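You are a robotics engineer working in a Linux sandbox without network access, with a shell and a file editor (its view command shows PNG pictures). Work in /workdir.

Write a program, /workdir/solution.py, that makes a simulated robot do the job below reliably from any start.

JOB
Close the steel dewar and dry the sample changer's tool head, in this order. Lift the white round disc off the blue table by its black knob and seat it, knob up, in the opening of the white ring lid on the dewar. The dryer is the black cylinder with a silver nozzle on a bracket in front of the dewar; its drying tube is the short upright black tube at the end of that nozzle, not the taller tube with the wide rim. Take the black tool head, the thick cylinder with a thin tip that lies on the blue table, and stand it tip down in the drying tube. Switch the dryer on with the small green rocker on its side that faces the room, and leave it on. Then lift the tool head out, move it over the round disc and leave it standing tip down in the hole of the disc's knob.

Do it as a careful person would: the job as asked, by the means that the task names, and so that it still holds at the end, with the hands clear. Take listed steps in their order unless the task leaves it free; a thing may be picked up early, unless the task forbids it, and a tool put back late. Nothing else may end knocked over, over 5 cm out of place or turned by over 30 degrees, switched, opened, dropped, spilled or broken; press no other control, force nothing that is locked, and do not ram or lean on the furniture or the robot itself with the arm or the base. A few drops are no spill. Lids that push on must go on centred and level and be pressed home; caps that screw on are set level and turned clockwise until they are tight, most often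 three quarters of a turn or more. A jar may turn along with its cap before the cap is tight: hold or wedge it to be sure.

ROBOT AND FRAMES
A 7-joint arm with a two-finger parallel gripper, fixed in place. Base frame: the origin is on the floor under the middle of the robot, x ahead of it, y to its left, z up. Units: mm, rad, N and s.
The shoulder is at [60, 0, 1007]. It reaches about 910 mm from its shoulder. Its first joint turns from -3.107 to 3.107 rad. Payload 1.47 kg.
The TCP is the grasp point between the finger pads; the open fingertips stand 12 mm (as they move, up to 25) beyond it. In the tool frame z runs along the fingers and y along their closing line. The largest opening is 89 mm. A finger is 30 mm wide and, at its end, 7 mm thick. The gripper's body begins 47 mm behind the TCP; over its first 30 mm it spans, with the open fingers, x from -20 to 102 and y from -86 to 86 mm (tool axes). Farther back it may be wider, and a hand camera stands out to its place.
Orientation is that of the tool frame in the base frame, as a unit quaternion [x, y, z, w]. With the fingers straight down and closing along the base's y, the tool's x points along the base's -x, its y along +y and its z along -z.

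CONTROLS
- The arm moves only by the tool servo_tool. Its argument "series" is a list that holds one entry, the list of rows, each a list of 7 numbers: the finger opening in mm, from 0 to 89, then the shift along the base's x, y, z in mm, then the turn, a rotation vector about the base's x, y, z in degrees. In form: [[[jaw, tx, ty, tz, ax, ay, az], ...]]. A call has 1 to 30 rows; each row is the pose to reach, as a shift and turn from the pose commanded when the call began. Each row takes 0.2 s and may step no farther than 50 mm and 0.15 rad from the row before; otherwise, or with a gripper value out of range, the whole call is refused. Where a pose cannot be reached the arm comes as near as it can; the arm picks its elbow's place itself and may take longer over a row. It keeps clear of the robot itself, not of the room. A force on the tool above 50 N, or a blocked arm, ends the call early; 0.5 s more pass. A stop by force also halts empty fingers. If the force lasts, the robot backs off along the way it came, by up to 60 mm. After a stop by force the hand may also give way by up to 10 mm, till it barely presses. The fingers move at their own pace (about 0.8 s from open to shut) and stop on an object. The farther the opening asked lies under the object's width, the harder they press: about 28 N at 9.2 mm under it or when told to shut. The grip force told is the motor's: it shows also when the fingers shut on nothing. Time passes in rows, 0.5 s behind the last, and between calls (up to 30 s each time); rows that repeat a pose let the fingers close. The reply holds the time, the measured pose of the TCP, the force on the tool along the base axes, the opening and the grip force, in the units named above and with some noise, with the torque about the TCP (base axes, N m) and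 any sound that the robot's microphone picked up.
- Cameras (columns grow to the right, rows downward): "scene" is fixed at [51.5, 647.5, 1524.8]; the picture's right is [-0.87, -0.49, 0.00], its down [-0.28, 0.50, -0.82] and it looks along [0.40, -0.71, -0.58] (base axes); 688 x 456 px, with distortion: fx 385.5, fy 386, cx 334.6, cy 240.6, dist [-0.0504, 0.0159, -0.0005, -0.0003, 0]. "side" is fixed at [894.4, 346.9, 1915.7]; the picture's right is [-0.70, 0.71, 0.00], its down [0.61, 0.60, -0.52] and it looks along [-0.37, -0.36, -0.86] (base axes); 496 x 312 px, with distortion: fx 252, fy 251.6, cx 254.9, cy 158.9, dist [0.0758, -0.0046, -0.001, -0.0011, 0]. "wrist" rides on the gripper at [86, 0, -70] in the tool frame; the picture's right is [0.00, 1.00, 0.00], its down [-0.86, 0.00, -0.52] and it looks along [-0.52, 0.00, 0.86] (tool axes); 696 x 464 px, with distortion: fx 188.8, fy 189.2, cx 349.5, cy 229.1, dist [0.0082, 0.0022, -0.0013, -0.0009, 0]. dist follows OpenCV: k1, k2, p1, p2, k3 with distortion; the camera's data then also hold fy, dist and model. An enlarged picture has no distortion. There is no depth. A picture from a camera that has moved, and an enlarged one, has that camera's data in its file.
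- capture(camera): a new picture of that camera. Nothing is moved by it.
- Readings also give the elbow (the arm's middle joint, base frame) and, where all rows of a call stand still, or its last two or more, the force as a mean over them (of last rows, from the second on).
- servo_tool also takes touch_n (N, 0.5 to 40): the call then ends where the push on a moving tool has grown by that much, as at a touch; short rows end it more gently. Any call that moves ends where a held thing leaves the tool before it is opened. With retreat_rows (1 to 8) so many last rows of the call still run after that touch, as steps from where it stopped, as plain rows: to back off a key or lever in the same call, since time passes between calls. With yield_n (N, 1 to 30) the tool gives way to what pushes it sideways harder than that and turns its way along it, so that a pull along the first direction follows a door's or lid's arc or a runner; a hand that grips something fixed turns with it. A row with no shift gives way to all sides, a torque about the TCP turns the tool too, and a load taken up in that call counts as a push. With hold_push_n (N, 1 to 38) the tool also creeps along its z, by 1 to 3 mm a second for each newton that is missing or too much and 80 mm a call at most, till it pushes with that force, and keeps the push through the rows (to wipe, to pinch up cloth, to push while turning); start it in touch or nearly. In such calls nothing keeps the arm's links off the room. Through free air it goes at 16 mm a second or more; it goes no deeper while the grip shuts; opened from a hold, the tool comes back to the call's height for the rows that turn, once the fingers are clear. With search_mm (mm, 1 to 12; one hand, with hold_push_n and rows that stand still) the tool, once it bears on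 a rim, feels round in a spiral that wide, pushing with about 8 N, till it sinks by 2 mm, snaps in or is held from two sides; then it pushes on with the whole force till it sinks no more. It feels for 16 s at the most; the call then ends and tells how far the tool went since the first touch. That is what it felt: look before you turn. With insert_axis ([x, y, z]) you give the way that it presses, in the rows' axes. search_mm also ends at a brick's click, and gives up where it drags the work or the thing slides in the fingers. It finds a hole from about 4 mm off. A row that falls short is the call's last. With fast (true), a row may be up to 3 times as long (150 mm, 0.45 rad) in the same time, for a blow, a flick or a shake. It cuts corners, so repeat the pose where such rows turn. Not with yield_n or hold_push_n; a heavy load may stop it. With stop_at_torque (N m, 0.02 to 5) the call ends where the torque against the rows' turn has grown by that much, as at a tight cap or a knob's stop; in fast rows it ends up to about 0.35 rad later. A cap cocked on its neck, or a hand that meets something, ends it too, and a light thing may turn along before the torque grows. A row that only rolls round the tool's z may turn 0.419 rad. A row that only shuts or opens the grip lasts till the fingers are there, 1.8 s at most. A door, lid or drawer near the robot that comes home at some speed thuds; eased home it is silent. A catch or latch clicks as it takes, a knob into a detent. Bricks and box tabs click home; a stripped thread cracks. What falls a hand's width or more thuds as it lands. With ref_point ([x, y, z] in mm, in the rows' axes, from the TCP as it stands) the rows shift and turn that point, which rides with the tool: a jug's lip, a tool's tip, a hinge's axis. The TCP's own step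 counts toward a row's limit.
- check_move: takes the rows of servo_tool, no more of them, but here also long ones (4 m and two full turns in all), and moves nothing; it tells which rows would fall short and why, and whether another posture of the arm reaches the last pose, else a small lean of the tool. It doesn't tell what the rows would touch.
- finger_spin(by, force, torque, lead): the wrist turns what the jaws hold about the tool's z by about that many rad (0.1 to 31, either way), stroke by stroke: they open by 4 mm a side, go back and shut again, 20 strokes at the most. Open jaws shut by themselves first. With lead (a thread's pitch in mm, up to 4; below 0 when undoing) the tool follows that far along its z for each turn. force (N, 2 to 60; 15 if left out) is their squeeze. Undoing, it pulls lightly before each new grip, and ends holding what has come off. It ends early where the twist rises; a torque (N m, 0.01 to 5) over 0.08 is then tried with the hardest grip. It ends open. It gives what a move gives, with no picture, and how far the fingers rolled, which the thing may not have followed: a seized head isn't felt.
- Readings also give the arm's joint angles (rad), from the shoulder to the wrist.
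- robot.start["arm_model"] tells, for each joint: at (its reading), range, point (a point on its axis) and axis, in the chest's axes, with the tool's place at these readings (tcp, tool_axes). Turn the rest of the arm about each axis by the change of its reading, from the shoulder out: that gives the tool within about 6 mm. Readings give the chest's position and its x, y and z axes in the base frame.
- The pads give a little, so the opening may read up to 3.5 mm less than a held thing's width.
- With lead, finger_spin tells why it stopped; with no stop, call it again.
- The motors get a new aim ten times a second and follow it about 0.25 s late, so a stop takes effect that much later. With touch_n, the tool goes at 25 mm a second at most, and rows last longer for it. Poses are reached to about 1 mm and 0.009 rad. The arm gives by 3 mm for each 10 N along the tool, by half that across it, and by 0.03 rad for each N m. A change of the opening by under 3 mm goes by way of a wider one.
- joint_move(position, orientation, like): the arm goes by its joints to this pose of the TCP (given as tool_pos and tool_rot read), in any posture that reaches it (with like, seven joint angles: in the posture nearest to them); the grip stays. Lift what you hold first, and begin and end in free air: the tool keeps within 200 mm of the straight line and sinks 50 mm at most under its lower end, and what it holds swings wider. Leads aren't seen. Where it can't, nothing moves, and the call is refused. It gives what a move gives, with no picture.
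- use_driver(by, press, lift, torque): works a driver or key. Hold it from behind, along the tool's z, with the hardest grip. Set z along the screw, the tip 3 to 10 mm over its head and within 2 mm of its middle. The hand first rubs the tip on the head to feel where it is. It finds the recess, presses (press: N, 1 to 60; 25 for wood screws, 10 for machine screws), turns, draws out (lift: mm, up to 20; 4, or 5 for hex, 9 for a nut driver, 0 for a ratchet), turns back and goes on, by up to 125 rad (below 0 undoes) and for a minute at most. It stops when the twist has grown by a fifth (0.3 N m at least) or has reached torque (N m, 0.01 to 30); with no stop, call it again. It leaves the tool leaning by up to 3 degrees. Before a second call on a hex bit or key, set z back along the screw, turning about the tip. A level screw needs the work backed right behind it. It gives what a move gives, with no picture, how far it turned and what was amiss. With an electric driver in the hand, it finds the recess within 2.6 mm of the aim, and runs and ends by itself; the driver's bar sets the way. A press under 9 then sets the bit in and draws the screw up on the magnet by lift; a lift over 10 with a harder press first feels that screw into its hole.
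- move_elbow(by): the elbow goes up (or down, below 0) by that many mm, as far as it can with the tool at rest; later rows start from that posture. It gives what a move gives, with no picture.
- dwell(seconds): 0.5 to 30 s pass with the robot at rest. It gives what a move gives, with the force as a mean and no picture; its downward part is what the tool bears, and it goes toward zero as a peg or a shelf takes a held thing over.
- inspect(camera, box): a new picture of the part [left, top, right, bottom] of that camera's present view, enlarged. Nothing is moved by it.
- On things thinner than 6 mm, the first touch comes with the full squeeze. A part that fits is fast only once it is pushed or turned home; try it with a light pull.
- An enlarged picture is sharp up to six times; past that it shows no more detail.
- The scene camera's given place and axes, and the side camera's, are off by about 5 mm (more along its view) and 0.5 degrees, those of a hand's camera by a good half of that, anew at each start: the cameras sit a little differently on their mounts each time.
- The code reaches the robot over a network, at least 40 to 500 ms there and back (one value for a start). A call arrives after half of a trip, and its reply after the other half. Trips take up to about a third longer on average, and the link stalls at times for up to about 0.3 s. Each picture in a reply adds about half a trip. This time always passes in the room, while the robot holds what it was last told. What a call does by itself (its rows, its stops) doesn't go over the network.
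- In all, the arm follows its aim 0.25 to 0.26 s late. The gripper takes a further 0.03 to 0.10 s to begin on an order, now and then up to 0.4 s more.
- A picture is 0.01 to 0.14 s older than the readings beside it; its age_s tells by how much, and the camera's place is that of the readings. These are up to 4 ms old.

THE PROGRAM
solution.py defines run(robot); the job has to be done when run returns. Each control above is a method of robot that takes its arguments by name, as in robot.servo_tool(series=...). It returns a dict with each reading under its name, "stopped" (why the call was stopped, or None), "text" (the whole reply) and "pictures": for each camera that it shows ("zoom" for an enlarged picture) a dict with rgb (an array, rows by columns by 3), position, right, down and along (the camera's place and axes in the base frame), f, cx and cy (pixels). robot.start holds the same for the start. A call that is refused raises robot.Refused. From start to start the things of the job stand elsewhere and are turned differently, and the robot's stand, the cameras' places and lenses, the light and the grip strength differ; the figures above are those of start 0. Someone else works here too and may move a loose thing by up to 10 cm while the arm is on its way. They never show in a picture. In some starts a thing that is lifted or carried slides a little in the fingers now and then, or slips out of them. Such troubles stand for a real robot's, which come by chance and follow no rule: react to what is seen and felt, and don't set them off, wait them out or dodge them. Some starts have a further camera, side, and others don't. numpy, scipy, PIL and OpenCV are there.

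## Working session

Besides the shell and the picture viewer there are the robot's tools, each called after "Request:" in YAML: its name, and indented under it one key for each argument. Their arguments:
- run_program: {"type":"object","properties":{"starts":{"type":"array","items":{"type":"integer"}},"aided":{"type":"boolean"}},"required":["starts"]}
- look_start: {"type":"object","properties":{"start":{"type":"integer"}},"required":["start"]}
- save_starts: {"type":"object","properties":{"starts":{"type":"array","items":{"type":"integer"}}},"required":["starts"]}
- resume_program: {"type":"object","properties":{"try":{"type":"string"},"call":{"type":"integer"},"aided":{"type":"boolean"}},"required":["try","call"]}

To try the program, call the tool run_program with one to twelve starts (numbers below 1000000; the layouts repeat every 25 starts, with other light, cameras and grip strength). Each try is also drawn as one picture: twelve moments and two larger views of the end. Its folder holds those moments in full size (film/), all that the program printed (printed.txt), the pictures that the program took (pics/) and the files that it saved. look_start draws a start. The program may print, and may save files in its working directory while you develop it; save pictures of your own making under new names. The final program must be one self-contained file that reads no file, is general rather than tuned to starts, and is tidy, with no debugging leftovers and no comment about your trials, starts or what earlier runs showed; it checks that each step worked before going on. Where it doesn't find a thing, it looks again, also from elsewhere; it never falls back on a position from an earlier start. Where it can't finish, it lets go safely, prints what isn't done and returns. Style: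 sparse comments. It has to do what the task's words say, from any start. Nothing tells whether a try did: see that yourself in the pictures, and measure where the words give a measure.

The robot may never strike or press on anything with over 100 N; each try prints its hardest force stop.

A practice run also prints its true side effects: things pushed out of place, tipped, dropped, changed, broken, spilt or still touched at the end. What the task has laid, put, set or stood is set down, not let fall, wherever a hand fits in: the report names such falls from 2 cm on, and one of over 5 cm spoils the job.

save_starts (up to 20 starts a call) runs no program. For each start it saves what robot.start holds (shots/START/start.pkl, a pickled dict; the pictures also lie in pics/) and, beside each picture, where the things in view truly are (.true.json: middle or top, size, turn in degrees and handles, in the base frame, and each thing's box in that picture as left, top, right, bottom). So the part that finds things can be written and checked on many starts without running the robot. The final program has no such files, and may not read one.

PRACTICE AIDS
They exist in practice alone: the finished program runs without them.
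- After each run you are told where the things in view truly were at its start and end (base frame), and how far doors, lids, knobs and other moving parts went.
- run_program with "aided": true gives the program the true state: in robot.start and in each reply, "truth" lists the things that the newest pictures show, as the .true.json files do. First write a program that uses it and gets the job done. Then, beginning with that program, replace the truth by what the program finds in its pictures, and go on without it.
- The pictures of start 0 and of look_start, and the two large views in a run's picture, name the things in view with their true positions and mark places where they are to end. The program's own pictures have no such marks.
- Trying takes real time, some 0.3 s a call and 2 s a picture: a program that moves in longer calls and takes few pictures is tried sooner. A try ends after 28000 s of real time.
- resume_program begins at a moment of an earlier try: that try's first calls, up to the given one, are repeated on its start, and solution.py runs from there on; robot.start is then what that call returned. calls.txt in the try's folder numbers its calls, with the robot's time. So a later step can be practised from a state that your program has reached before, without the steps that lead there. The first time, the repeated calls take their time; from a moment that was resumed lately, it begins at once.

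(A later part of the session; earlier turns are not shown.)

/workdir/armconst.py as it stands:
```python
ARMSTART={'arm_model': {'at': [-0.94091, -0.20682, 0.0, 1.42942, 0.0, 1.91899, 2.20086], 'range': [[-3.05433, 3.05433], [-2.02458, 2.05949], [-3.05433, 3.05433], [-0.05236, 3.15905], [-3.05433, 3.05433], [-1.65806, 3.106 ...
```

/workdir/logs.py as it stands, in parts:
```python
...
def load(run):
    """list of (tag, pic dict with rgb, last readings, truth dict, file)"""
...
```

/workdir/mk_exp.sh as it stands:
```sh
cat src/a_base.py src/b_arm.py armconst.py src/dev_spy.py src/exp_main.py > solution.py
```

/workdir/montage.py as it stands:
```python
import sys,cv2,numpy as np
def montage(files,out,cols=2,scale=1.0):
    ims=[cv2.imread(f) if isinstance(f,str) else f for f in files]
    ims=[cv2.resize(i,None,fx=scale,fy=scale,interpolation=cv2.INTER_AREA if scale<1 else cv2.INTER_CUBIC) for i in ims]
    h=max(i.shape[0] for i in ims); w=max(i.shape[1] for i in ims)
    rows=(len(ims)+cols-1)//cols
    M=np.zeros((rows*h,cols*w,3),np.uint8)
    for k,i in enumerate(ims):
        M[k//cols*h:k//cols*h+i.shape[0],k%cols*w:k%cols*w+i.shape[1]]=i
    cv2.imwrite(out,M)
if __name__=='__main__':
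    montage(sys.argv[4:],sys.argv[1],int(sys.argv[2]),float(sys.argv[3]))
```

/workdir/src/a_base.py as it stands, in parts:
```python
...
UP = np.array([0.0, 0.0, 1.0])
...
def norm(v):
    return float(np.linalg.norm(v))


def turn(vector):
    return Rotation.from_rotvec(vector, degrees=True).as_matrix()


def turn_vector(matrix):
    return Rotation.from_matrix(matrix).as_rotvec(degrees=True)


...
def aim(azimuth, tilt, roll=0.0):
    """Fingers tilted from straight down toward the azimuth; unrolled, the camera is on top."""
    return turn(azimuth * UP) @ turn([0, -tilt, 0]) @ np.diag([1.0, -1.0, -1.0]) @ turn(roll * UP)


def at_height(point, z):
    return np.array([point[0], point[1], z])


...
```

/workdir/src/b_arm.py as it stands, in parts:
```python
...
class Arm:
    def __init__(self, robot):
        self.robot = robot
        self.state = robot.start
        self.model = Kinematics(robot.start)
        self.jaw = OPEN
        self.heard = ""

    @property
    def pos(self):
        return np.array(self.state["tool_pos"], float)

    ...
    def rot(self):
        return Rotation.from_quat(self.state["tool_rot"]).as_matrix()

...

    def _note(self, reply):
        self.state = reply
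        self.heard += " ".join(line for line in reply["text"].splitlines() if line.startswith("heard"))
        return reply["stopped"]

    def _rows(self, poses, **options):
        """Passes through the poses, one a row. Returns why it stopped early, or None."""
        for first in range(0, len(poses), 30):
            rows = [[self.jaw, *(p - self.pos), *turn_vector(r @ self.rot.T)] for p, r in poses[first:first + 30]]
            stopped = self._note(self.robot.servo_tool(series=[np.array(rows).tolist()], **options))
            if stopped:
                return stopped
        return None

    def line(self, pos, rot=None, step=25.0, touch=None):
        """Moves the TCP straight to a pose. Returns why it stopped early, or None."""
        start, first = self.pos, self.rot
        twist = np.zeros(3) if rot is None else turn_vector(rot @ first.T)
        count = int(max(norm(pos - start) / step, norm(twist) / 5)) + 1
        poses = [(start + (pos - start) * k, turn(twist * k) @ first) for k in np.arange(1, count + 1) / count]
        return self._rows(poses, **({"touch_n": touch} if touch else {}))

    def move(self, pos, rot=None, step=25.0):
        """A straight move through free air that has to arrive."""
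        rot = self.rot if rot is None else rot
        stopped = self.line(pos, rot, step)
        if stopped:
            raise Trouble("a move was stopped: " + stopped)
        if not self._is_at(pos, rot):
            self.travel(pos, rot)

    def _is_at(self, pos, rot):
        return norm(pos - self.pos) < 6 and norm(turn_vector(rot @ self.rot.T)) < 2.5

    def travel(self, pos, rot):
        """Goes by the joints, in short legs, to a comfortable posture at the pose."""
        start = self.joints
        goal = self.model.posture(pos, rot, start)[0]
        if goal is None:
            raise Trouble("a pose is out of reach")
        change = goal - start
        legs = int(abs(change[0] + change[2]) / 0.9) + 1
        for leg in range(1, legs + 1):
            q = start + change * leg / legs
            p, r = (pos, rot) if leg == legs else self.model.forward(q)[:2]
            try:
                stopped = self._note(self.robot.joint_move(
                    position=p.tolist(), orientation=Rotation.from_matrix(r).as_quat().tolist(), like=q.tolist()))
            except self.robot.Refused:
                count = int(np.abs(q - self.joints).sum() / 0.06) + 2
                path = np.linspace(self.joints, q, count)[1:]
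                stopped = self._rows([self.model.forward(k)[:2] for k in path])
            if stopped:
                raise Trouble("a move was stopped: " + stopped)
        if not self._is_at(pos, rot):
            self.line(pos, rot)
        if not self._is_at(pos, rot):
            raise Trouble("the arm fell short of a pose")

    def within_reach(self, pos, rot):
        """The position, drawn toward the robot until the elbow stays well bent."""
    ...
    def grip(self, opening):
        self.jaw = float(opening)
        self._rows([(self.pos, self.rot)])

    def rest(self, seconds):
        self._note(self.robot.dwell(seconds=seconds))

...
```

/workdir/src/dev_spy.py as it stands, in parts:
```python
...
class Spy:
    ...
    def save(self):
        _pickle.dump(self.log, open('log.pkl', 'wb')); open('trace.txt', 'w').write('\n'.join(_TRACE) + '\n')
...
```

Request:
resume_program:
  try: "runs/014_start7"
  call: 98
  aided: true

```text
start 7: the program ran to its end; ended at 202 s after 52 calls; force stops 0; side effects: tool head on the floor; picture: runs/015_start7/film.png
truly, at the start (base frame, mm): round disc middle [615.0, 272.0, 815.0], turned 84.0 degrees; ring lid seat top [629.0, -168.0, 1008.0], turned -90.0 degrees; tool head middle [602.0, 472.0, 825.0], turned -90.0 degrees; drying tube top [385.0, -554.0, 882.0], turned -90.0 degrees; dryer switch middle [347.0, -398.0, 863.0], turned to 12.0 degrees (shut 12.0, open -12.0); disc port top [615.0, 272.0, 786.0], turned 84.0 degrees
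truly, at the end (base frame, mm): round disc middle [629.0, -168.0, 1023.0], turned -24.0 degrees; ring lid seat top [629.0, -168.0, 1008.0], turned -90.0 degrees; tool head middle [-428.0, -584.0, 18.0], turned -85.0 degrees; drying tube top [385.0, -554.0, 882.0], turned -90.0 degrees; dryer switch middle [347.0, -398.0, 863.0], turned to -12.0 degrees (shut 12.0, open -12.0); disc port top [629.0, -168.0, 994.0], turned -24.0 degrees; ring lid middle [629.0, -168.0, 1005.0], turned -90.0 degrees; blue sample puck middle [665.0, -234.0, 862.0], turned -90.0 degrees; small spot lamp middle [848.0, 34.0, 943.0], turned -90.0 degrees; goniometer turntable middle [997.0, -74.0, 994.0], turned to 0.0 degrees (shut -16.0, open 16.0); spot lamp lead middle [799.0, 59.0, 883.0]
truly, parts that move: dryer switch turns from 12 (shut) to -12 (open) degrees: 12 at the start, -12 to 12 on the way, -12 at the end; cream cable tag turns from -70 (shut) to 70 (open) degrees: -0 at the start, -0 to -0 on the way, -0 at the end; yellow cable tag turns from -70 (shut) to 70 (open) degrees: 0 at the start, 0 to 0 on the way, 0 at the end; right mirror knob turns from -150 (shut) to 150 (open) degrees: 40 at the start, 40 to 40 on the way, 40 at the end; goniometer turntable turns from -16 (shut) to 16 (open) degrees: 0 at the start, 0 to 0 on the way, 0 at the end; red stop button slides from 0 (shut) to 5 (open) mm: 0 at the start, 0 to 0 on the way, 0 at the end; left mirror knob turns from -150 (shut) to 150 (open) degrees: 0 at the start, 0 to 0 on the way, 0 at the end
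0 0 [  1.4   0.2 -35.9] [0.2, -0.2, 0.3]  [-428.0, -584.0, 18.0] 83 [629.0, -168.0, 1023.0]
0 0 [ -0.4  -0.8 -35.5] [0.1, 0.2, -0.1]  [-428.0, -584.0, 18.0] 83 [629.0, -168.0, 1023.0]
2 0 [  1.4  -0.4 -35. ] [-0.2, -0.1, 0.4]  [-428.0, -584.0, 18.0] 83 [629.0, -168.0, 1023.0]
4 0 [  3.2  -2.  -34.8] [-0.4, -1.1, -0.4]  [-428.0, -584.0, 18.0] 83 [629.0, -168.0, 1023.0]
6 0 [  6.3  -1.3 -34.2] [0.0, -0.3, 0.5]  [-428.0, -584.0, 18.0] 83 [629.0, -168.0, 1023.0]
-2 0 [ -1.7   0.2 -35.4] [-0.3, 0.1, -0.4]  [-428.0, -584.0, 18.0] 83 [629.0, -168.0, 1023.0]
-4 0 [ -4.4  -0.3 -34.7] [-0.9, -0.6, 0.5]  [-428.0, -584.0, 18.0] 83 [629.0, -168.0, 1023.0]
-6 0 [ -6.7  -0.1 -36.1] [-0.2, -0.5, -0.8]  [-428.0, -584.0, 18.0] 83 [629.0, -168.0, 1023.0]
0 2 [  0.8   1.8 -36.5] [0.5, -0.1, -0.1]  [-428.0, -584.0, 18.0] 83 [629.0, -168.0, 1023.0]
0 4 [ -0.2   4.2 -35.3] [-0.1, 1.2, 0.0]  [-428.0, -584.0, 18.0] 83 [629.0, -168.0, 1023.0]
0 -2 [ -0.6  -2.2 -35.3] [0.4, 1.1, 0.8]  [-428.0, -584.0, 18.0] 83 [629.0, -168.0, 1023.0]
0 -4 [ -0.3  -4.6 -34.9] [-0.1, 0.3, 0.1]  [-428.0, -584.0, 18.0] 83 [629.0, -168.0, 1023.0]
0 0 [ -0.1   0.3 -34.6] [-0.2, -0.3, -0.4]  [-428.0, -584.0, 18.0] 83 [629.0, -168.0, 1023.0]
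```

```bash
cd /workdir && head -4 runs/015_start7/trace.txt | cut -c1-220; head -3 runs/015_start7/calls.txt; ls runs/015_start7 runs/015_start7/film; python3 - <<'E'
import pickle
L=pickle.load(open('runs/015_start7/log.pkl','rb'))
o=L[0]['out']; print({k:v for k,v in o.items() if k not in('truth','text')}); print([t for t in o.get('truth',[]) if t['name']=='tool head'])
E
```

```text
#1 servo t=133 p=[631.8, -169.8, 1230.6] F=[0.0, 0.2, -0.4] o=0.4 q=[-0.46, 0.04, 0.26, 1.48, -0.29, 1.08, -2.64]  
#2 servo t=136 p=[633.0, -170.0, 1194.7] F=[0.2, -0.2, 0.3] o=0.4 q=[-0.46, 0.01, 0.25, 1.61, -0.3, 0.97, -2.62]  
#3 inspect start | round disc [629.0, -168.0, 1023.0] t0 y-24.0 | tool head [-428.0, -584.0, 18.0] t83 y-85.0
#4 servo t=138 p=[632.8, -169.8, 1231.0] F=[-0.7, -0.2, 0.0] o=0.4 q=[-0.45, 0.05, 0.26, 1.46, -0.29, 1.09, -2.64]  
1 2.8 s joint_move
2 4.9 s joint_move
3 5.0 s capture
runs/015_start7:
calls.txt
film
film.png
log.pkl
pics
printed.txt
solution.py
trace.txt

runs/015_start7/film:
00_0s.png
01_12s.png
02_33s.png
03_45s.png
04_63s.png
05_74s.png
06_97s.png
07_112s.png
08_136s.png
09_152s.png
10_184s.png
11_202s.png
{'stopped': None, 't': 132.4, 'tool_pos': [631.6, -170.2, 1230.6], 'tool_rot': [0.298, 0.906, -0.094, 0.286], 'ft_force': [-0.8, 0.6, 0.4], 'ft_torque': [0.04, 0.02, -0.01], 'opening': 0.4, 'gripper_force': 22.3, 'joint angles': [-0.461, 0.037, 0.262, 1.48, -0.29, 1.075, -2.642], 'elbow': [121.0, -15.6, 1298.4], "joints allow a turn about the tool's z of": [5.585, -0.349], 'chest position': [0.0, -0.1, 1007.1], 'chest axes': [[1.0, 0.0, 0.0], [0.0, 1.0, 0.0], [0.0, 0.0, 1.0]], 'arm_model': {'at': [0.80093, -0.26738, -0.09058, 1.56451, -0.02478, 1.84342, -2.43456], 'range': [[-3.05433, 3.05433], [-2.02458, 2.05949], [-3.05433, 3.05433], [-0.05236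, 3.15905], [-3.05433, 3.05433], [-1.65806, 3.10669], [-3.05433, 3.05433]], 'point': [[60.0, 0.0, 0.0], [60.0, 0.0, 0.0], [6.1, -55.6, 282.6], [44.6, -22.7, 296.4], [280.8, 176.5, 463.2], [280.8, 176.5, 463.2], [338.6, 225.9, 366.2]], 'axis': [[0.0, 0.0, 1.0], [-0.718, 0.696, 0.0], [-0.1839, -0.1897, 0.9645], [-0.6544, 0.7558, 0.0239], [0.7323, 0.6255, 0.2692], [-0.6495, 0.7604, 0.0], [0.0, 0.0, -1.0]], 'slides': [False, False, False, False, False, False, False], 'tcp': [338.6, 225.9, 216.4], 'tool_axes': [[-1.0, 0.0002, 0.0], [0.0002, 1.0, 0.0], [0.0, 0.0, -1.0]]}}
[{'name': 'tool head', 'centre': [-428.0, -584.0, 18.0], 'size': [66.0, 57.0, 185.0], 'yaw': -85.0, 'tilt': 83, 'foot_top_z': [-37.0, 73.0]}]
```

View /workdir/runs/015_start7/film.png

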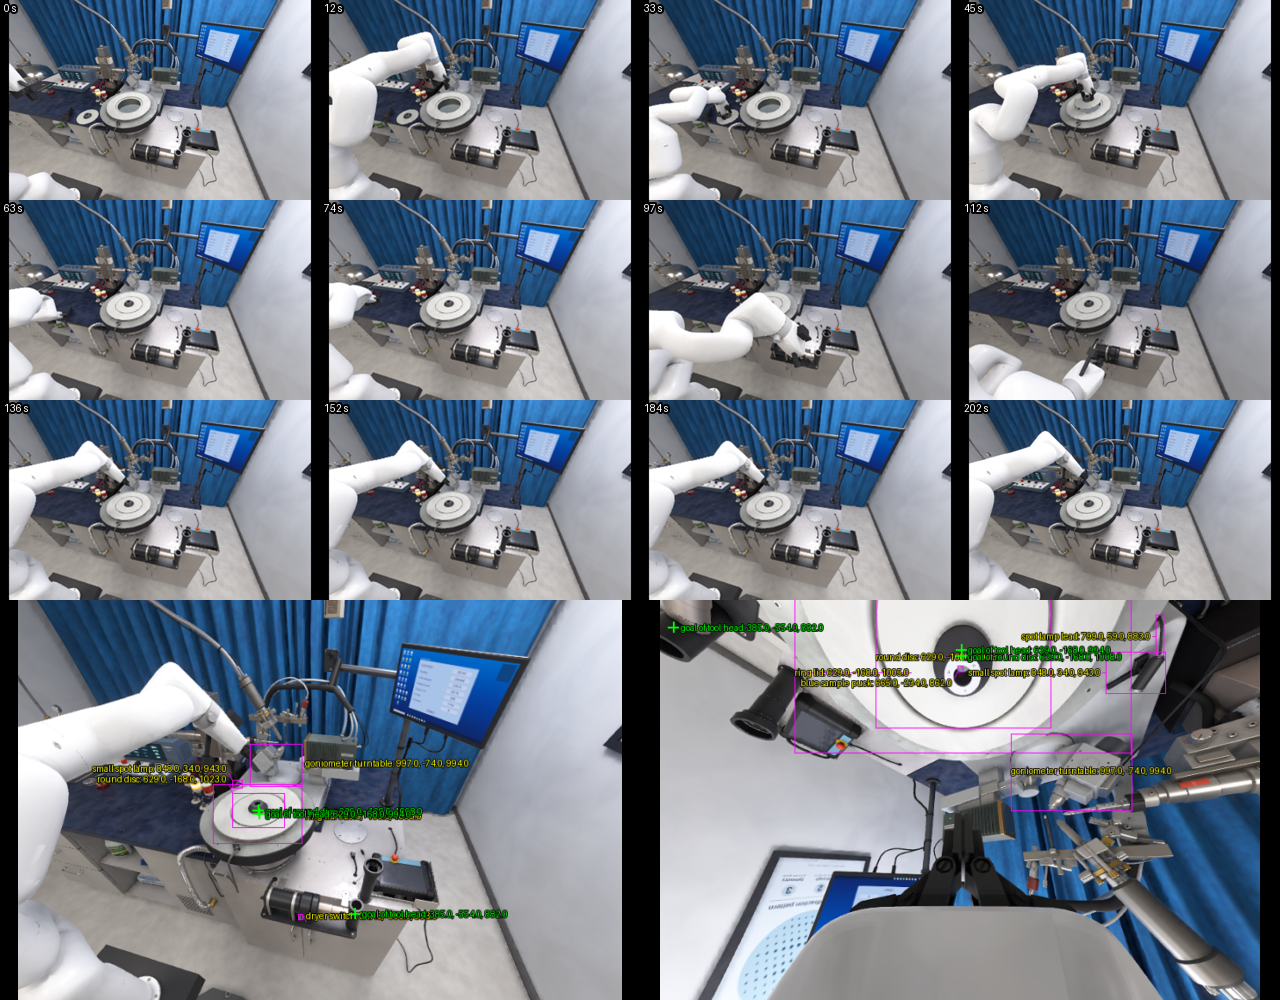

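```bash
cd /workdir && paste runs/014_start7/calls.txt runs/015_start7/calls.txt | sed -n '48,70p' | cut -c1-200; python3 montage.py v/a.png 2 1 runs/015_start7/film/05_74s.png runs/015_start7/film/06_97s.png
```

```text
48 63.8 s inspect	48 62.7 s inspect
49 67.7 s servo_tool	49 66.5 s servo_tool
50 67.7 s inspect	50 66.6 s inspect
51 69.5 s servo_tool	51 68.5 s servo_tool
52 71.3 s servo_tool	52 70.5 s servo_tool
53 72.6 s dwell	53 71.8 s dwell
54 72.7 s inspect	54 71.9 s inspect
55 74.8 s servo_tool	55 74.1 s servo_tool
56 76.5 s joint_move	56 75.9 s joint_move
57 79.7 s joint_move	57 79.0 s joint_move
58 82.3 s joint_move	58 82.2 s joint_move
59 83.8 s servo_tool	59 83.6 s servo_tool
60 83.9 s inspect	60 83.7 s inspect
61 85.0 s servo_tool	61 84.9 s servo_tool
62 85.0 s inspect	62 85.0 s inspect
63 86.3 s servo_tool	63 86.2 s servo_tool
64 86.4 s inspect	64 86.3 s inspect
65 91.3 s servo_tool	65 91.1 s servo_tool
66 91.4 s inspect	66 91.2 s inspect
67 92.7 s servo_tool	67 92.8 s servo_tool
68 94.2 s dwell	68 94.4 s dwell
69 95.6 s servo_tool	69 95.7 s servo_tool
70 95.7 s inspect	70 95.8 s inspect
```

View /workdir/v/a.png

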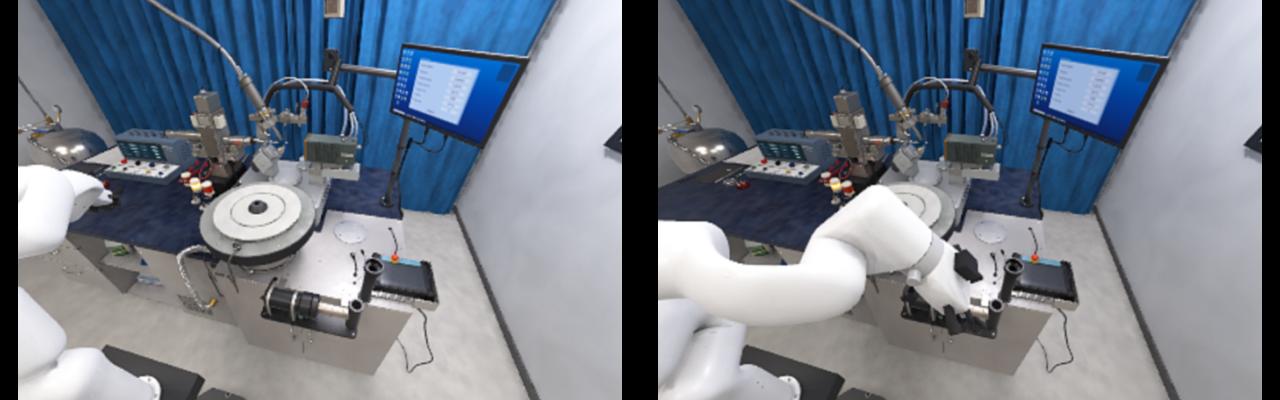

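```bash
cd /workdir && cat > src/exp_main.py <<'E'
def run(robot):
    robot = Spy(robot)
    try: exp(robot)
    except Trouble as e: print('TROUBLE', e)
    finally: robot.save()
def exp(robot):
    arm = Arm(robot); T = robot.truth
    def true(n):
        robot.inspect(camera='wrist', box=[200, 0, 500, 300]); return np.array(T[n]['centre'], float)
    yaw = T['ring lid seat']['yaw'] + 90
    D = np.array(T['ring lid seat']['top'], float)
    K = at_height(D + turn(yaw * UP) @ [0, 400, 0], 808)
    R = aim(yaw + 50, 10)
    arm.travel(arm.within_reach(at_height(K, 1150), R), R)
    arm.move(arm.within_reach(at_height(K, 1000), R))
    p0, R0 = arm.pos, arm.rot; E = []
    for k in range(12):
        arm._note(robot.servo_tool(series=[[[89, 0, 0, (-1) ** (k + 1) * d, 0, 0, 0] for d in (5, 10, 15, 20)]]))
        E.append(np.r_[arm.pos - p0 + [0, 0, 20 * ((k + 1) % 2)], turn_vector(arm.rot @ R0.T)])
    print(np.round(E, 2), np.std(E, 0).round(2))
    K = at_height(true('round disc'), 808)
    arm.move(at_height(K, 870)); 
    for tilt, x, mode in [(3, 0, 'p'), (10, -9, 'p'), (10, -5, 'p'), (10, -12, 'p'), (10, -9, 'r'), (15, -11, 'p'), (10, -9, 'pp'), (10, 0, 'p'), (6, -6, 'p'), (10, -9, 'p')]:
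        K = at_height(true('round disc'), 808)
        R = aim(yaw + 50, tilt)
        g = K - R @ [x, 0, 18.5] + (15 + x) * np.sin(np.radians(tilt)) * UP
        arm.jaw = 80
        arm.move(g + 12 * UP, R)
        arm.line(g - 9 * UP, R, step=3, touch=3); zt = arm.pos[2]
        if mode == 'r': arm.line(arm.pos + 2.3 * UP, R)
        if mode == 'pp': arm.line(arm.pos - 1.5 * UP, R)
        arm.grip(0); f = arm.state['ft_force'][2]; zg = arm.pos[2]; o = arm.opening
        s = arm.line(arm.pos + 25 * UP, R, step=5); c1 = true('round disc') - arm.pos; t1 = T['round disc']['tilt']
        if not s:
            arm._note(robot.servo_tool(series=[[[0, 0, 0, 0, 0, 0, 0], [0, -20, 0, 30, 0, 0, 0], [0, 0, 0, 0, 0, 0, 0], [0, 0, 20, 30, 0, 0, 0], [0, 0, 0, 0, 0, 0, 0]] * 3]))
            arm.rest(5)
        c2 = true('round disc') - arm.pos
        print(tilt, x, mode, 'zt %.1f zg %.1f F %.1f' % (zt - g[2], zg - g[2], f), o, arm.opening, np.round(c1, 1), t1, np.round(c2, 1), T['round disc']['tilt'], (s or '')[:50])
        if arm.opening > 30: arm.line(g - 5 * UP, R, step=3, touch=3)
        arm.grip(80); arm.move(at_height(arm.pos, 860))
E
sh mk_exp.sh
```

```text
(no output)
```

Request:
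run_program:
  starts: [10,4]
  aided: true

```text
start 10: the program ran to its end; ended at 225 s after 134 calls; force stops 1, the hardest at 50 N; side effects: none; picture: runs/016_start10/film.png
truly, at the start (base frame, mm): round disc middle [679.0, 184.0, 815.0], turned 111.0 degrees; ring lid seat top [679.0, -168.0, 1008.0], turned -90.0 degrees; tool head middle [652.0, 472.0, 825.0], turned -90.0 degrees; drying tube top [435.0, -553.0, 882.0], turned -90.0 degrees; dryer switch middle [397.0, -397.0, 863.0], turned to 12.0 degrees (shut 12.0, open -12.0); disc port top [679.0, 184.0, 786.0], turned 111.0 degrees
truly, at the end (base frame, mm): round disc middle [646.0, 203.0, 815.0], turned 120.0 degrees; ring lid seat top [679.0, -168.0, 1008.0], turned -90.0 degrees; tool head middle [652.0, 472.0, 825.0], turned -90.0 degrees; drying tube top [435.0, -553.0, 882.0], turned -90.0 degrees; dryer switch middle [397.0, -397.0, 863.0], turned to 12.0 degrees (shut 12.0, open -12.0); disc port top [646.0, 203.0, 786.0], turned 120.0 degrees; right shutter lamp middle [849.0, 174.0, 885.0], turned -90.0 degrees; x-ray lamp middle [864.0, 250.0, 885.0], turned -90.0 degrees; spot lamp lead middle [849.0, 59.0, 883.0]; left shutter lamp middle [902.0, 327.0, 885.0], turned -90.0 degrees; small spot lamp middle [898.0, 35.0, 943.0], turned -90.0 degrees; left mirror knob middle [990.0, 313.0, 1039.0], turned to 0.0 degrees (shut -150.0, open 150.0); right mirror knob middle [995.0, 97.0, 1033.0], turned to 40.0 degrees (shut -150.0, open 150.0); ring lid middle [679.0, -168.0, 1005.0], turned -90.0 degrees; blue sample puck middle [715.0, -234.0, 862.0], turned -90.0 degrees
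truly, parts that move: dryer switch turns from 12 (shut) to -12 (open) degrees: 12 at the start, 12 to 12 on the way, 12 at the end; left mirror knob turns from -150 (shut) to 150 (open) degrees: 0 at the start, 0 to 0 on the way, 0 at the end; right mirror knob turns from -150 (shut) to 150 (open) degrees: 40 at the start, 40 to 40 on the way, 40 at the end
[[ 0.8  -0.2   0.1   0.    0.    0.  ]
 [ 0.7  -1.1   1.8   0.04 -0.09 -0.05]
 [ 0.5  -0.8   0.3   0.14 -0.06  0.11]
 [-0.3  -0.1   2.1   0.05 -0.1  -0.  ]
 [ 0.9   0.9   2.    0.14 -0.06  0.11]
 [-0.5  -0.3  -0.8   0.14 -0.06  0.11]
 [ 0.7  -0.2  -0.6   0.14 -0.06  0.11]
 [ 1.7  -0.7   1.    0.05 -0.1  -0.  ]
 [ 0.7  -0.1   0.2   0.14 -0.06  0.11]
 [ 1.2  -1.4   1.    0.05 -0.1  -0.  ]
 [ 0.    1.1   0.5   0.05 -0.1  -0.  ]
 [ 0.8   0.1   0.3   0.14 -0.06  0.11]] [0.59 0.7  0.91 0.05 0.03 0.06]
3 0 p zt -2.9 zg -0.2 F 3.7 70.7 70.7 [ -0.1  -0.3 -12. ] 0 [ -1.1  -1.2 -11.8] 1 
10 -9 p zt -3.0 zg -0.2 F 2.5 70.8 70.8 [ -5.7  -6.5 -13.4] 0 [ -5.4  -6.7 -13.9] 0 
10 -5 p zt -3.0 zg 0.1 F 2.3 70.8 0.1 [ -2.1  -2.1 -13.1] 0 [ -5.2 -18.3 -66. ] 0 
10 -12 p zt -3.0 zg 0.1 F 4.4 70.6 0.1 [ -5.2  -6.  -12.9] 0 [ -9.1 -11.7 -44.8] 0 
10 -9 r zt -2.8 zg -0.0 F 1.7 70.7 0.1 [ -3.   -4.6 -13.7] 0 [ -0.9  -1.8 -62.2] 0 
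15 -11 p zt -3.1 zg 0.0 F 3.3 70.5 0.0 [ -4.4  -5.4 -14.3] 0 [ -4.2  -2.8 -56.3] 0 
10 -9 pp zt -2.8 zg -0.0 F 8.0 70.1 70.1 [ -3.9  -4.1 -13.9] 0 [ -3.8  -4.3 -13.6] 0 
10 0 p zt -2.6 zg 0.1 F 4.2 70.4 70.0 [  1.3   2.2 -13.9] 0 [  2.    2.6 -14.4] 3 
6 -6 p zt -2.9 zg 0.1 F 3.7 70.6 0.0 [ -1.9  -1.9 -38.3] 0 [ -2.9  -2.6 -55.9] 0 
10 -9 p zt -0.7 zg -0.0 F 4.6 70.4 47.6 [ -4.3  -4.9 -13.7] 0 [ -8.6  -0.9 -41.1] 0

start 4: the program ran to its end; ended at 235 s after 136 calls; force stops 0; side effects: none; picture: runs/016_start4/film.png
truly, at the start (base frame, mm): round disc middle [242.0, 647.0, 815.0], turned -149.0 degrees; ring lid seat top [528.0, 362.0, 1008.0], turned -45.0 degrees; tool head middle [56.0, 795.0, 825.0], turned -45.0 degrees; drying tube top [628.0, -84.0, 882.0], turned -45.0 degrees; disc port top [242.0, 647.0, 786.0], turned -149.0 degrees; ring lid middle [528.0, 362.0, 1005.0], turned -45.0 degrees
truly, at the end (base frame, mm): round disc middle [242.0, 656.0, 815.0], turned -153.0 degrees; ring lid seat top [528.0, 362.0, 1008.0], turned -45.0 degrees; tool head middle [56.0, 795.0, 825.0], turned -45.0 degrees; drying tube top [628.0, -84.0, 882.0], turned -45.0 degrees; disc port top [242.0, 656.0, 786.0], turned -153.0 degrees; x-ray lamp middle [363.0, 787.0, 885.0], turned -45.0 degrees; right shutter lamp middle [406.0, 723.0, 885.0], turned -45.0 degrees; left shutter lamp middle [336.0, 869.0, 885.0], turned -45.0 degrees; lamp lead middle [425.0, 800.0, 809.0]; lamp lead middle [458.0, 759.0, 809.0]; spot lamp lead middle [487.0, 642.0, 883.0]; lamp lead middle [401.0, 854.0, 809.0]; small spot lamp middle [540.0, 660.0, 943.0], turned -45.0 degrees; left mirror knob middle [408.0, 921.0, 1039.0], turned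 to 0.0 degrees (shut -150.0, open 150.0); right mirror knob middle [564.0, 772.0, 1033.0], turned to 40.0 degrees (shut -150.0, open 150.0); green sample puck middle [546.0, 437.0, 862.0], turned -45.0 degrees
truly, parts that move: right mirror knob turns from -150 (shut) to 150 (open) degrees: 40 at the start, 40 to 40 on the way, 40 at the end; left mirror knob turns from -150 (shut) to 150 (open) degrees: 0 at the start, 0 to 0 on the way, 0 at the end
[[ 0.    0.7  -0.2   0.01 -0.16 -0.01]
 [-0.4  -0.5  -0.7   0.17 -0.15 -0.01]
 [-0.1  -0.3  -1.7   0.01 -0.16 -0.01]
 [ 0.   -0.8  -1.2   0.17 -0.15 -0.01]
 [ 0.1  -0.4  -1.    0.    0.    0.  ]
 [ 0.1  -0.8  -0.8   0.17 -0.15 -0.01]
 [-0.9  -0.9  -0.2   0.17 -0.15 -0.01]
 [ 0.8  -0.7  -0.3   0.17 -0.15 -0.01]
 [ 0.   -0.7  -0.5   0.17 -0.15 -0.01]
 [ 0.6  -0.4  -0.6   0.17 -0.15 -0.01]
 [ 0.2  -0.9   0.8   0.17 -0.15 -0.01]
 [ 0.3  -0.5   0.3   0.17 -0.15 -0.01]] [0.42 0.42 0.64 0.07 0.04 0.  ]
3 0 p zt -3.0 zg 0.0 F 4.7 70.8 70.8 [ -0.1   0.  -12.4] 0 [  0.2   0.7 -12. ] 0 
10 -9 p zt -2.7 zg 0.1 F 3.2 70.9 0.0 [  0.5  -4.8 -13.7] 0 [  1.3 -15.4 -69.1] 0 
10 -5 p zt -2.8 zg 0.4 F 4.0 70.4 70.4 [  0.   -1.6 -14. ] 1 [ -0.1  -1.  -14.5] 3 
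10 -12 p zt -2.8 zg -0.1 F 4.3 70.8 70.8 [  0.7  -8.2 -13.7] 0 [  0.8  -8.3 -13.8] 0 
10 -9 r zt -2.8 zg 0.4 F 2.3 70.5 70.5 [  0.2  -5.6 -13.3] 1 [ -0.1  -5.8 -13.2] 1 
15 -11 p zt -2.9 zg -0.1 F 5.0 70.4 70.4 [ -0.5  -6.6 -14.2] 1 [  0.3  -6.5 -15.1] 0 
10 -9 pp zt -2.9 zg -0.1 F 6.7 70.3 70.3 [  1.   -5.3 -13.3] 0 [  0.6  -5.3 -13.5] 0 
10 0 p zt -2.9 zg 0.5 F 5.1 70.3 70.1 [ -0.3   2.5 -14.1] 0 [ -0.5   2.2 -14.2] 1 
6 -6 p zt -2.9 zg 0.1 F 3.8 70.5 70.5 [  0.1  -3.8 -13. ] 0 [  0.8  -4.  -13. ] 0 
10 -9 p zt -2.9 zg -0.0 F 4.1 70.3 0.1 [  0.8  -4.8 -13.6] 0 [ -1.4 -11.9 -53.4] 0
```

```bash
cd /workdir && python3 - <<'E'
import pickle
for r in ('016_start10','016_start4'):
    L=pickle.load(open('runs/%s/log.pkl'%r,'rb'))
    if r.endswith('10'): print([t for t in L[0]['out']['truth'] if t['name'] in('round disc','tool head')])
    for i,l in enumerate(L):
        o=l['out']
        if o.get('stopped') and 'changed by as' not in o['stopped']:
            for j in (i-3,i-2,i):
                o=L[j]['out']
                if 'tool_pos' in o: print(r,j,o['t'],o['tool_pos'],o['opening'],o['gripper_force'],o['ft_force'],o['ft_torque'],(o['stopped'] or '')[:90])
            print()
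E
```

```text
[{'name': 'round disc', 'centre': [679.0, 184.0, 815.0], 'size': [190.0, 190.0, 31.0], 'yaw': 111.0, 'tilt': 0, 'foot_top_z': [800.0, 831.0]}, {'name': 'tool head', 'centre': [652.0, 472.0, 825.0], 'size': [66.0, 57.0, 185.0], 'yaw': -90.0, 'tilt': 83, 'foot_top_z': [776.0, 873.0]}]
016_start10 45 76.6 [680.8, 184.6, 828.9] 70.8 20.7 [0.4, 0.6, 2.3] [-0.24, -0.24, -0.13] 
016_start10 46 78.5 [680.1, 184.1, 851.1] 70.8 21.0 [0.9, 0.4, -3.1] [-0.01, 0.0, -0.01] 
016_start10 48 81.5 [681.3, 199.7, 878.5] 8.0 2.2 [0.1, -2.0, -4.0] [0.25, -0.03, 0.02] stopped in row 11: the held thing left the tool; the commanded pose is now the measured on

016_start10 56 95.2 [682.5, 189.0, 828.9] 70.6 20.8 [-1.5, -1.5, 4.4] [-0.32, -0.29, 0.01] 
016_start10 57 97.1 [682.2, 189.0, 851.9] 70.6 21.2 [1.0, 1.0, -2.6] [0.05, -0.01, 0.01] 
016_start10 59 99.5 [676.3, 189.8, 863.0] 0.1 17.3 [1.7, -0.2, -0.9] [0.03, 0.08, 0.02] stopped in row 8: the held thing left the tool; the commanded pose is now the measured one

016_start10 68 114.1 [670.1, 182.4, 828.8] 70.7 20.9 [0.0, -0.6, 1.7] [-0.16, -0.24, -0.14] 
016_start10 69 115.9 [670.0, 182.6, 853.7] 70.7 20.9 [0.1, 0.5, -2.2] [0.02, -0.02, 0.0] 
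016_start10 71 118.4 [659.4, 182.7, 877.4] 0.1 16.9 [-0.7, 0.3, -2.1] [0.09, -0.08, 0.01] stopped in row 9: the held thing left the tool; the commanded pose is now the measured one

016_start10 79 132.0 [664.5, 185.6, 829.8] 70.5 20.9 [-0.4, -0.9, 3.3] [-0.21, -0.31, -0.19] 
016_start10 80 133.8 [663.4, 187.4, 852.3] 70.5 20.5 [-0.3, 1.0, -2.7] [-0.01, 0.01, -0.01] 
016_start10 82 135.8 [661.2, 198.2, 874.5] 0.0 15.3 [-0.2, 0.6, 0.4] [-0.06, -0.01, 0.02] stopped in row 5: the held thing left the tool; the commanded pose is now the measured one

016_start10 115 193.6 [662.0, 198.2, 828.1] 70.6 20.9 [-0.5, 0.9, 3.7] [-0.26, -0.33, -0.1] 
016_start10 116 196.1 [662.9, 197.9, 853.3] 42.5 20.4 [-0.5, 0.6, 5.0] [-0.08, -0.1, -0.01] 
016_start10 118 197.7 [652.0, 199.3, 870.0] 0.0 15.6 [0.4, -0.1, -1.2] [0.02, -0.02, -0.01] stopped in row 4: the held thing left the tool; the commanded pose is now the measured one

016_start10 126 211.2 [654.6, 201.2, 828.8] 70.4 20.6 [-1.6, 0.9, 4.6] [-0.2, -0.21, 0.01] 
016_start10 127 213.0 [654.3, 202.9, 852.7] 70.4 21.1 [-0.4, 0.7, -2.5] [0.03, -0.02, -0.02] 
016_start10 129 215.1 [653.0, 204.8, 857.6] 37.4 0.1 [0.6, -1.5, 2.0] [0.0, -0.04, 0.01] stopped in row 7: the force on the tool passed its limit at 50 N (the readings are from af

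016_start4 32 53.0 [242.2, 652.0, 828.9] 70.9 21.5 [-0.6, -0.2, 3.2] [-0.03, -0.02, 0.14] 
016_start4 33 54.8 [241.5, 650.8, 851.7] 70.9 21.7 [0.7, 0.3, -1.8] [0.02, 0.05, 0.03] 
016_start4 35 57.8 [239.9, 665.7, 880.0] 0.0 10.5 [0.1, -1.2, -3.3] [0.13, 0.0, -0.03] stopped in row 11: the held thing left the tool; the commanded pose is now the measured on

016_start4 129 223.4 [242.4, 658.5, 828.8] 70.3 21.5 [-0.9, -0.1, 4.1] [-0.08, -0.14, -0.19] 
016_start4 130 225.2 [243.2, 658.8, 850.6] 70.3 21.8 [0.8, -0.5, -2.3] [0.0, 0.0, -0.01] 
016_start4 132 227.1 [243.4, 669.7, 871.7] 3.7 2.6 [-1.1, 0.5, 0.0] [-0.02, -0.01, 0.01] stopped in row 5: the held thing left the tool; the commanded pose is now the measured one
```

```bash
cd /workdir && python3 - <<'E'
s=open('src/b_arm.py').read()
s=s.replace("""        self.heard = ""

""","""        self.heard = ""
        self.commanded = self.pos, self.rot

""",1)
s=s.replace("""    def _note(self, reply):
        self.state = reply
""","""    def _note(self, reply, commanded):
        self.state = reply
        followed = not reply["stopped"] and self._is_at(*commanded)
        self.commanded = commanded if followed else (self.pos, self.rot)
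""")
s=s.replace("""            rows = [[self.jaw, *(p - self.pos), *turn_vector(r @ self.rot.T)] for p, r in poses[first:first + 30]]
            stopped = self._note(self.robot.servo_tool(series=[np.array(rows).tolist()], **options))
""","""            part, (pos, rot) = poses[first:first + 30], self.commanded
            rows = [[self.jaw, *(p - pos), *turn_vector(r @ rot.T)] for p, r in part]
            stopped = self._note(self.robot.servo_tool(series=[np.round(rows, 4).tolist()], **options), part[-1])
""")
s=s.replace("start, first = self.pos, self.rot","start, first = self.commanded")
s=s.replace("rot = self.rot if rot is None else rot","rot = self.commanded[1] if rot is None else rot")
s=s.replace("like=q.tolist()))","like=q.tolist()), (p, r))")
s=s.replace("self._rows([(self.pos, self.rot)])","self._rows([self.commanded])")
s=s.replace("self._note(self.robot.dwell(seconds=seconds))","self._note(self.robot.dwell(seconds=seconds), self.commanded)")
open('src/b_arm.py','w').write(s)
s=open('src/exp_main.py').read()
a=s.index("    p0, R0 = arm.pos"); b=s.index("    K = at_height(true('round disc'), 808)\n    arm.move(at_height(K, 870))")
s=s[:a]+s[b:]
a=s.index("    for tilt, x, mode")
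s=s[:a]+'''    for tilt, x, press in [(0, 0, 2), (3, 0, 2), (3, -5, 2), (6, -8, 2), (3, 0, 0), (0, 0, 0), (10, -10, 3)] * 2:
        K = at_height(true('round disc'), 808)
        R = aim(yaw + 50, tilt)
        g = K - R @ [x, 0, 18.5] + (15 + x) * np.sin(np.radians(tilt)) * UP
        arm.jaw = 80
        arm.move(g + 12 * UP, R)
        arm.line(g - 9 * UP, step=3, touch=3); zt = arm.pos[2]
        if norm(true('round disc')[:2] - K[:2]) > 4: print('moved'); arm.move(arm.pos + 50 * UP); continue
        if press: arm.line(arm.pos - press * UP)
        arm.grip(0); f = arm.state['ft_force'][2]; zg = arm.pos[2]; o = arm.opening
        s = arm.line(arm.pos + 25 * UP, step=5); c1 = true('round disc') - arm.pos; t1 = T['round disc']['tilt']
        if not s and arm.opening > 65:
            p, r = arm.commanded
            s = arm._rows([(p + d, r) for d in np.array([[0, 0, 0], [-20, 0, 30], [0, 0, 0], [0, 20, 30], [0, 0, 0]] * 3)])
            arm.rest(5)
        c2 = true('round disc') - arm.pos
        print(tilt, x, press, 'zt %.1f zg %.1f F %.1f' % (zt - g[2], zg - g[2], f), o, arm.opening, np.round(c1, 1), t1, np.round(c2, 1), T['round disc']['tilt'], (s or '')[:30])
        if arm.opening > 65: arm.line(g - 5 * UP, step=3, touch=3)
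        arm.grip(80); arm.move(at_height(arm.pos, 860))
'''
open('src/exp_main.py','w').write(s)
E
sh mk_exp.sh
```

```text
(no output)
```

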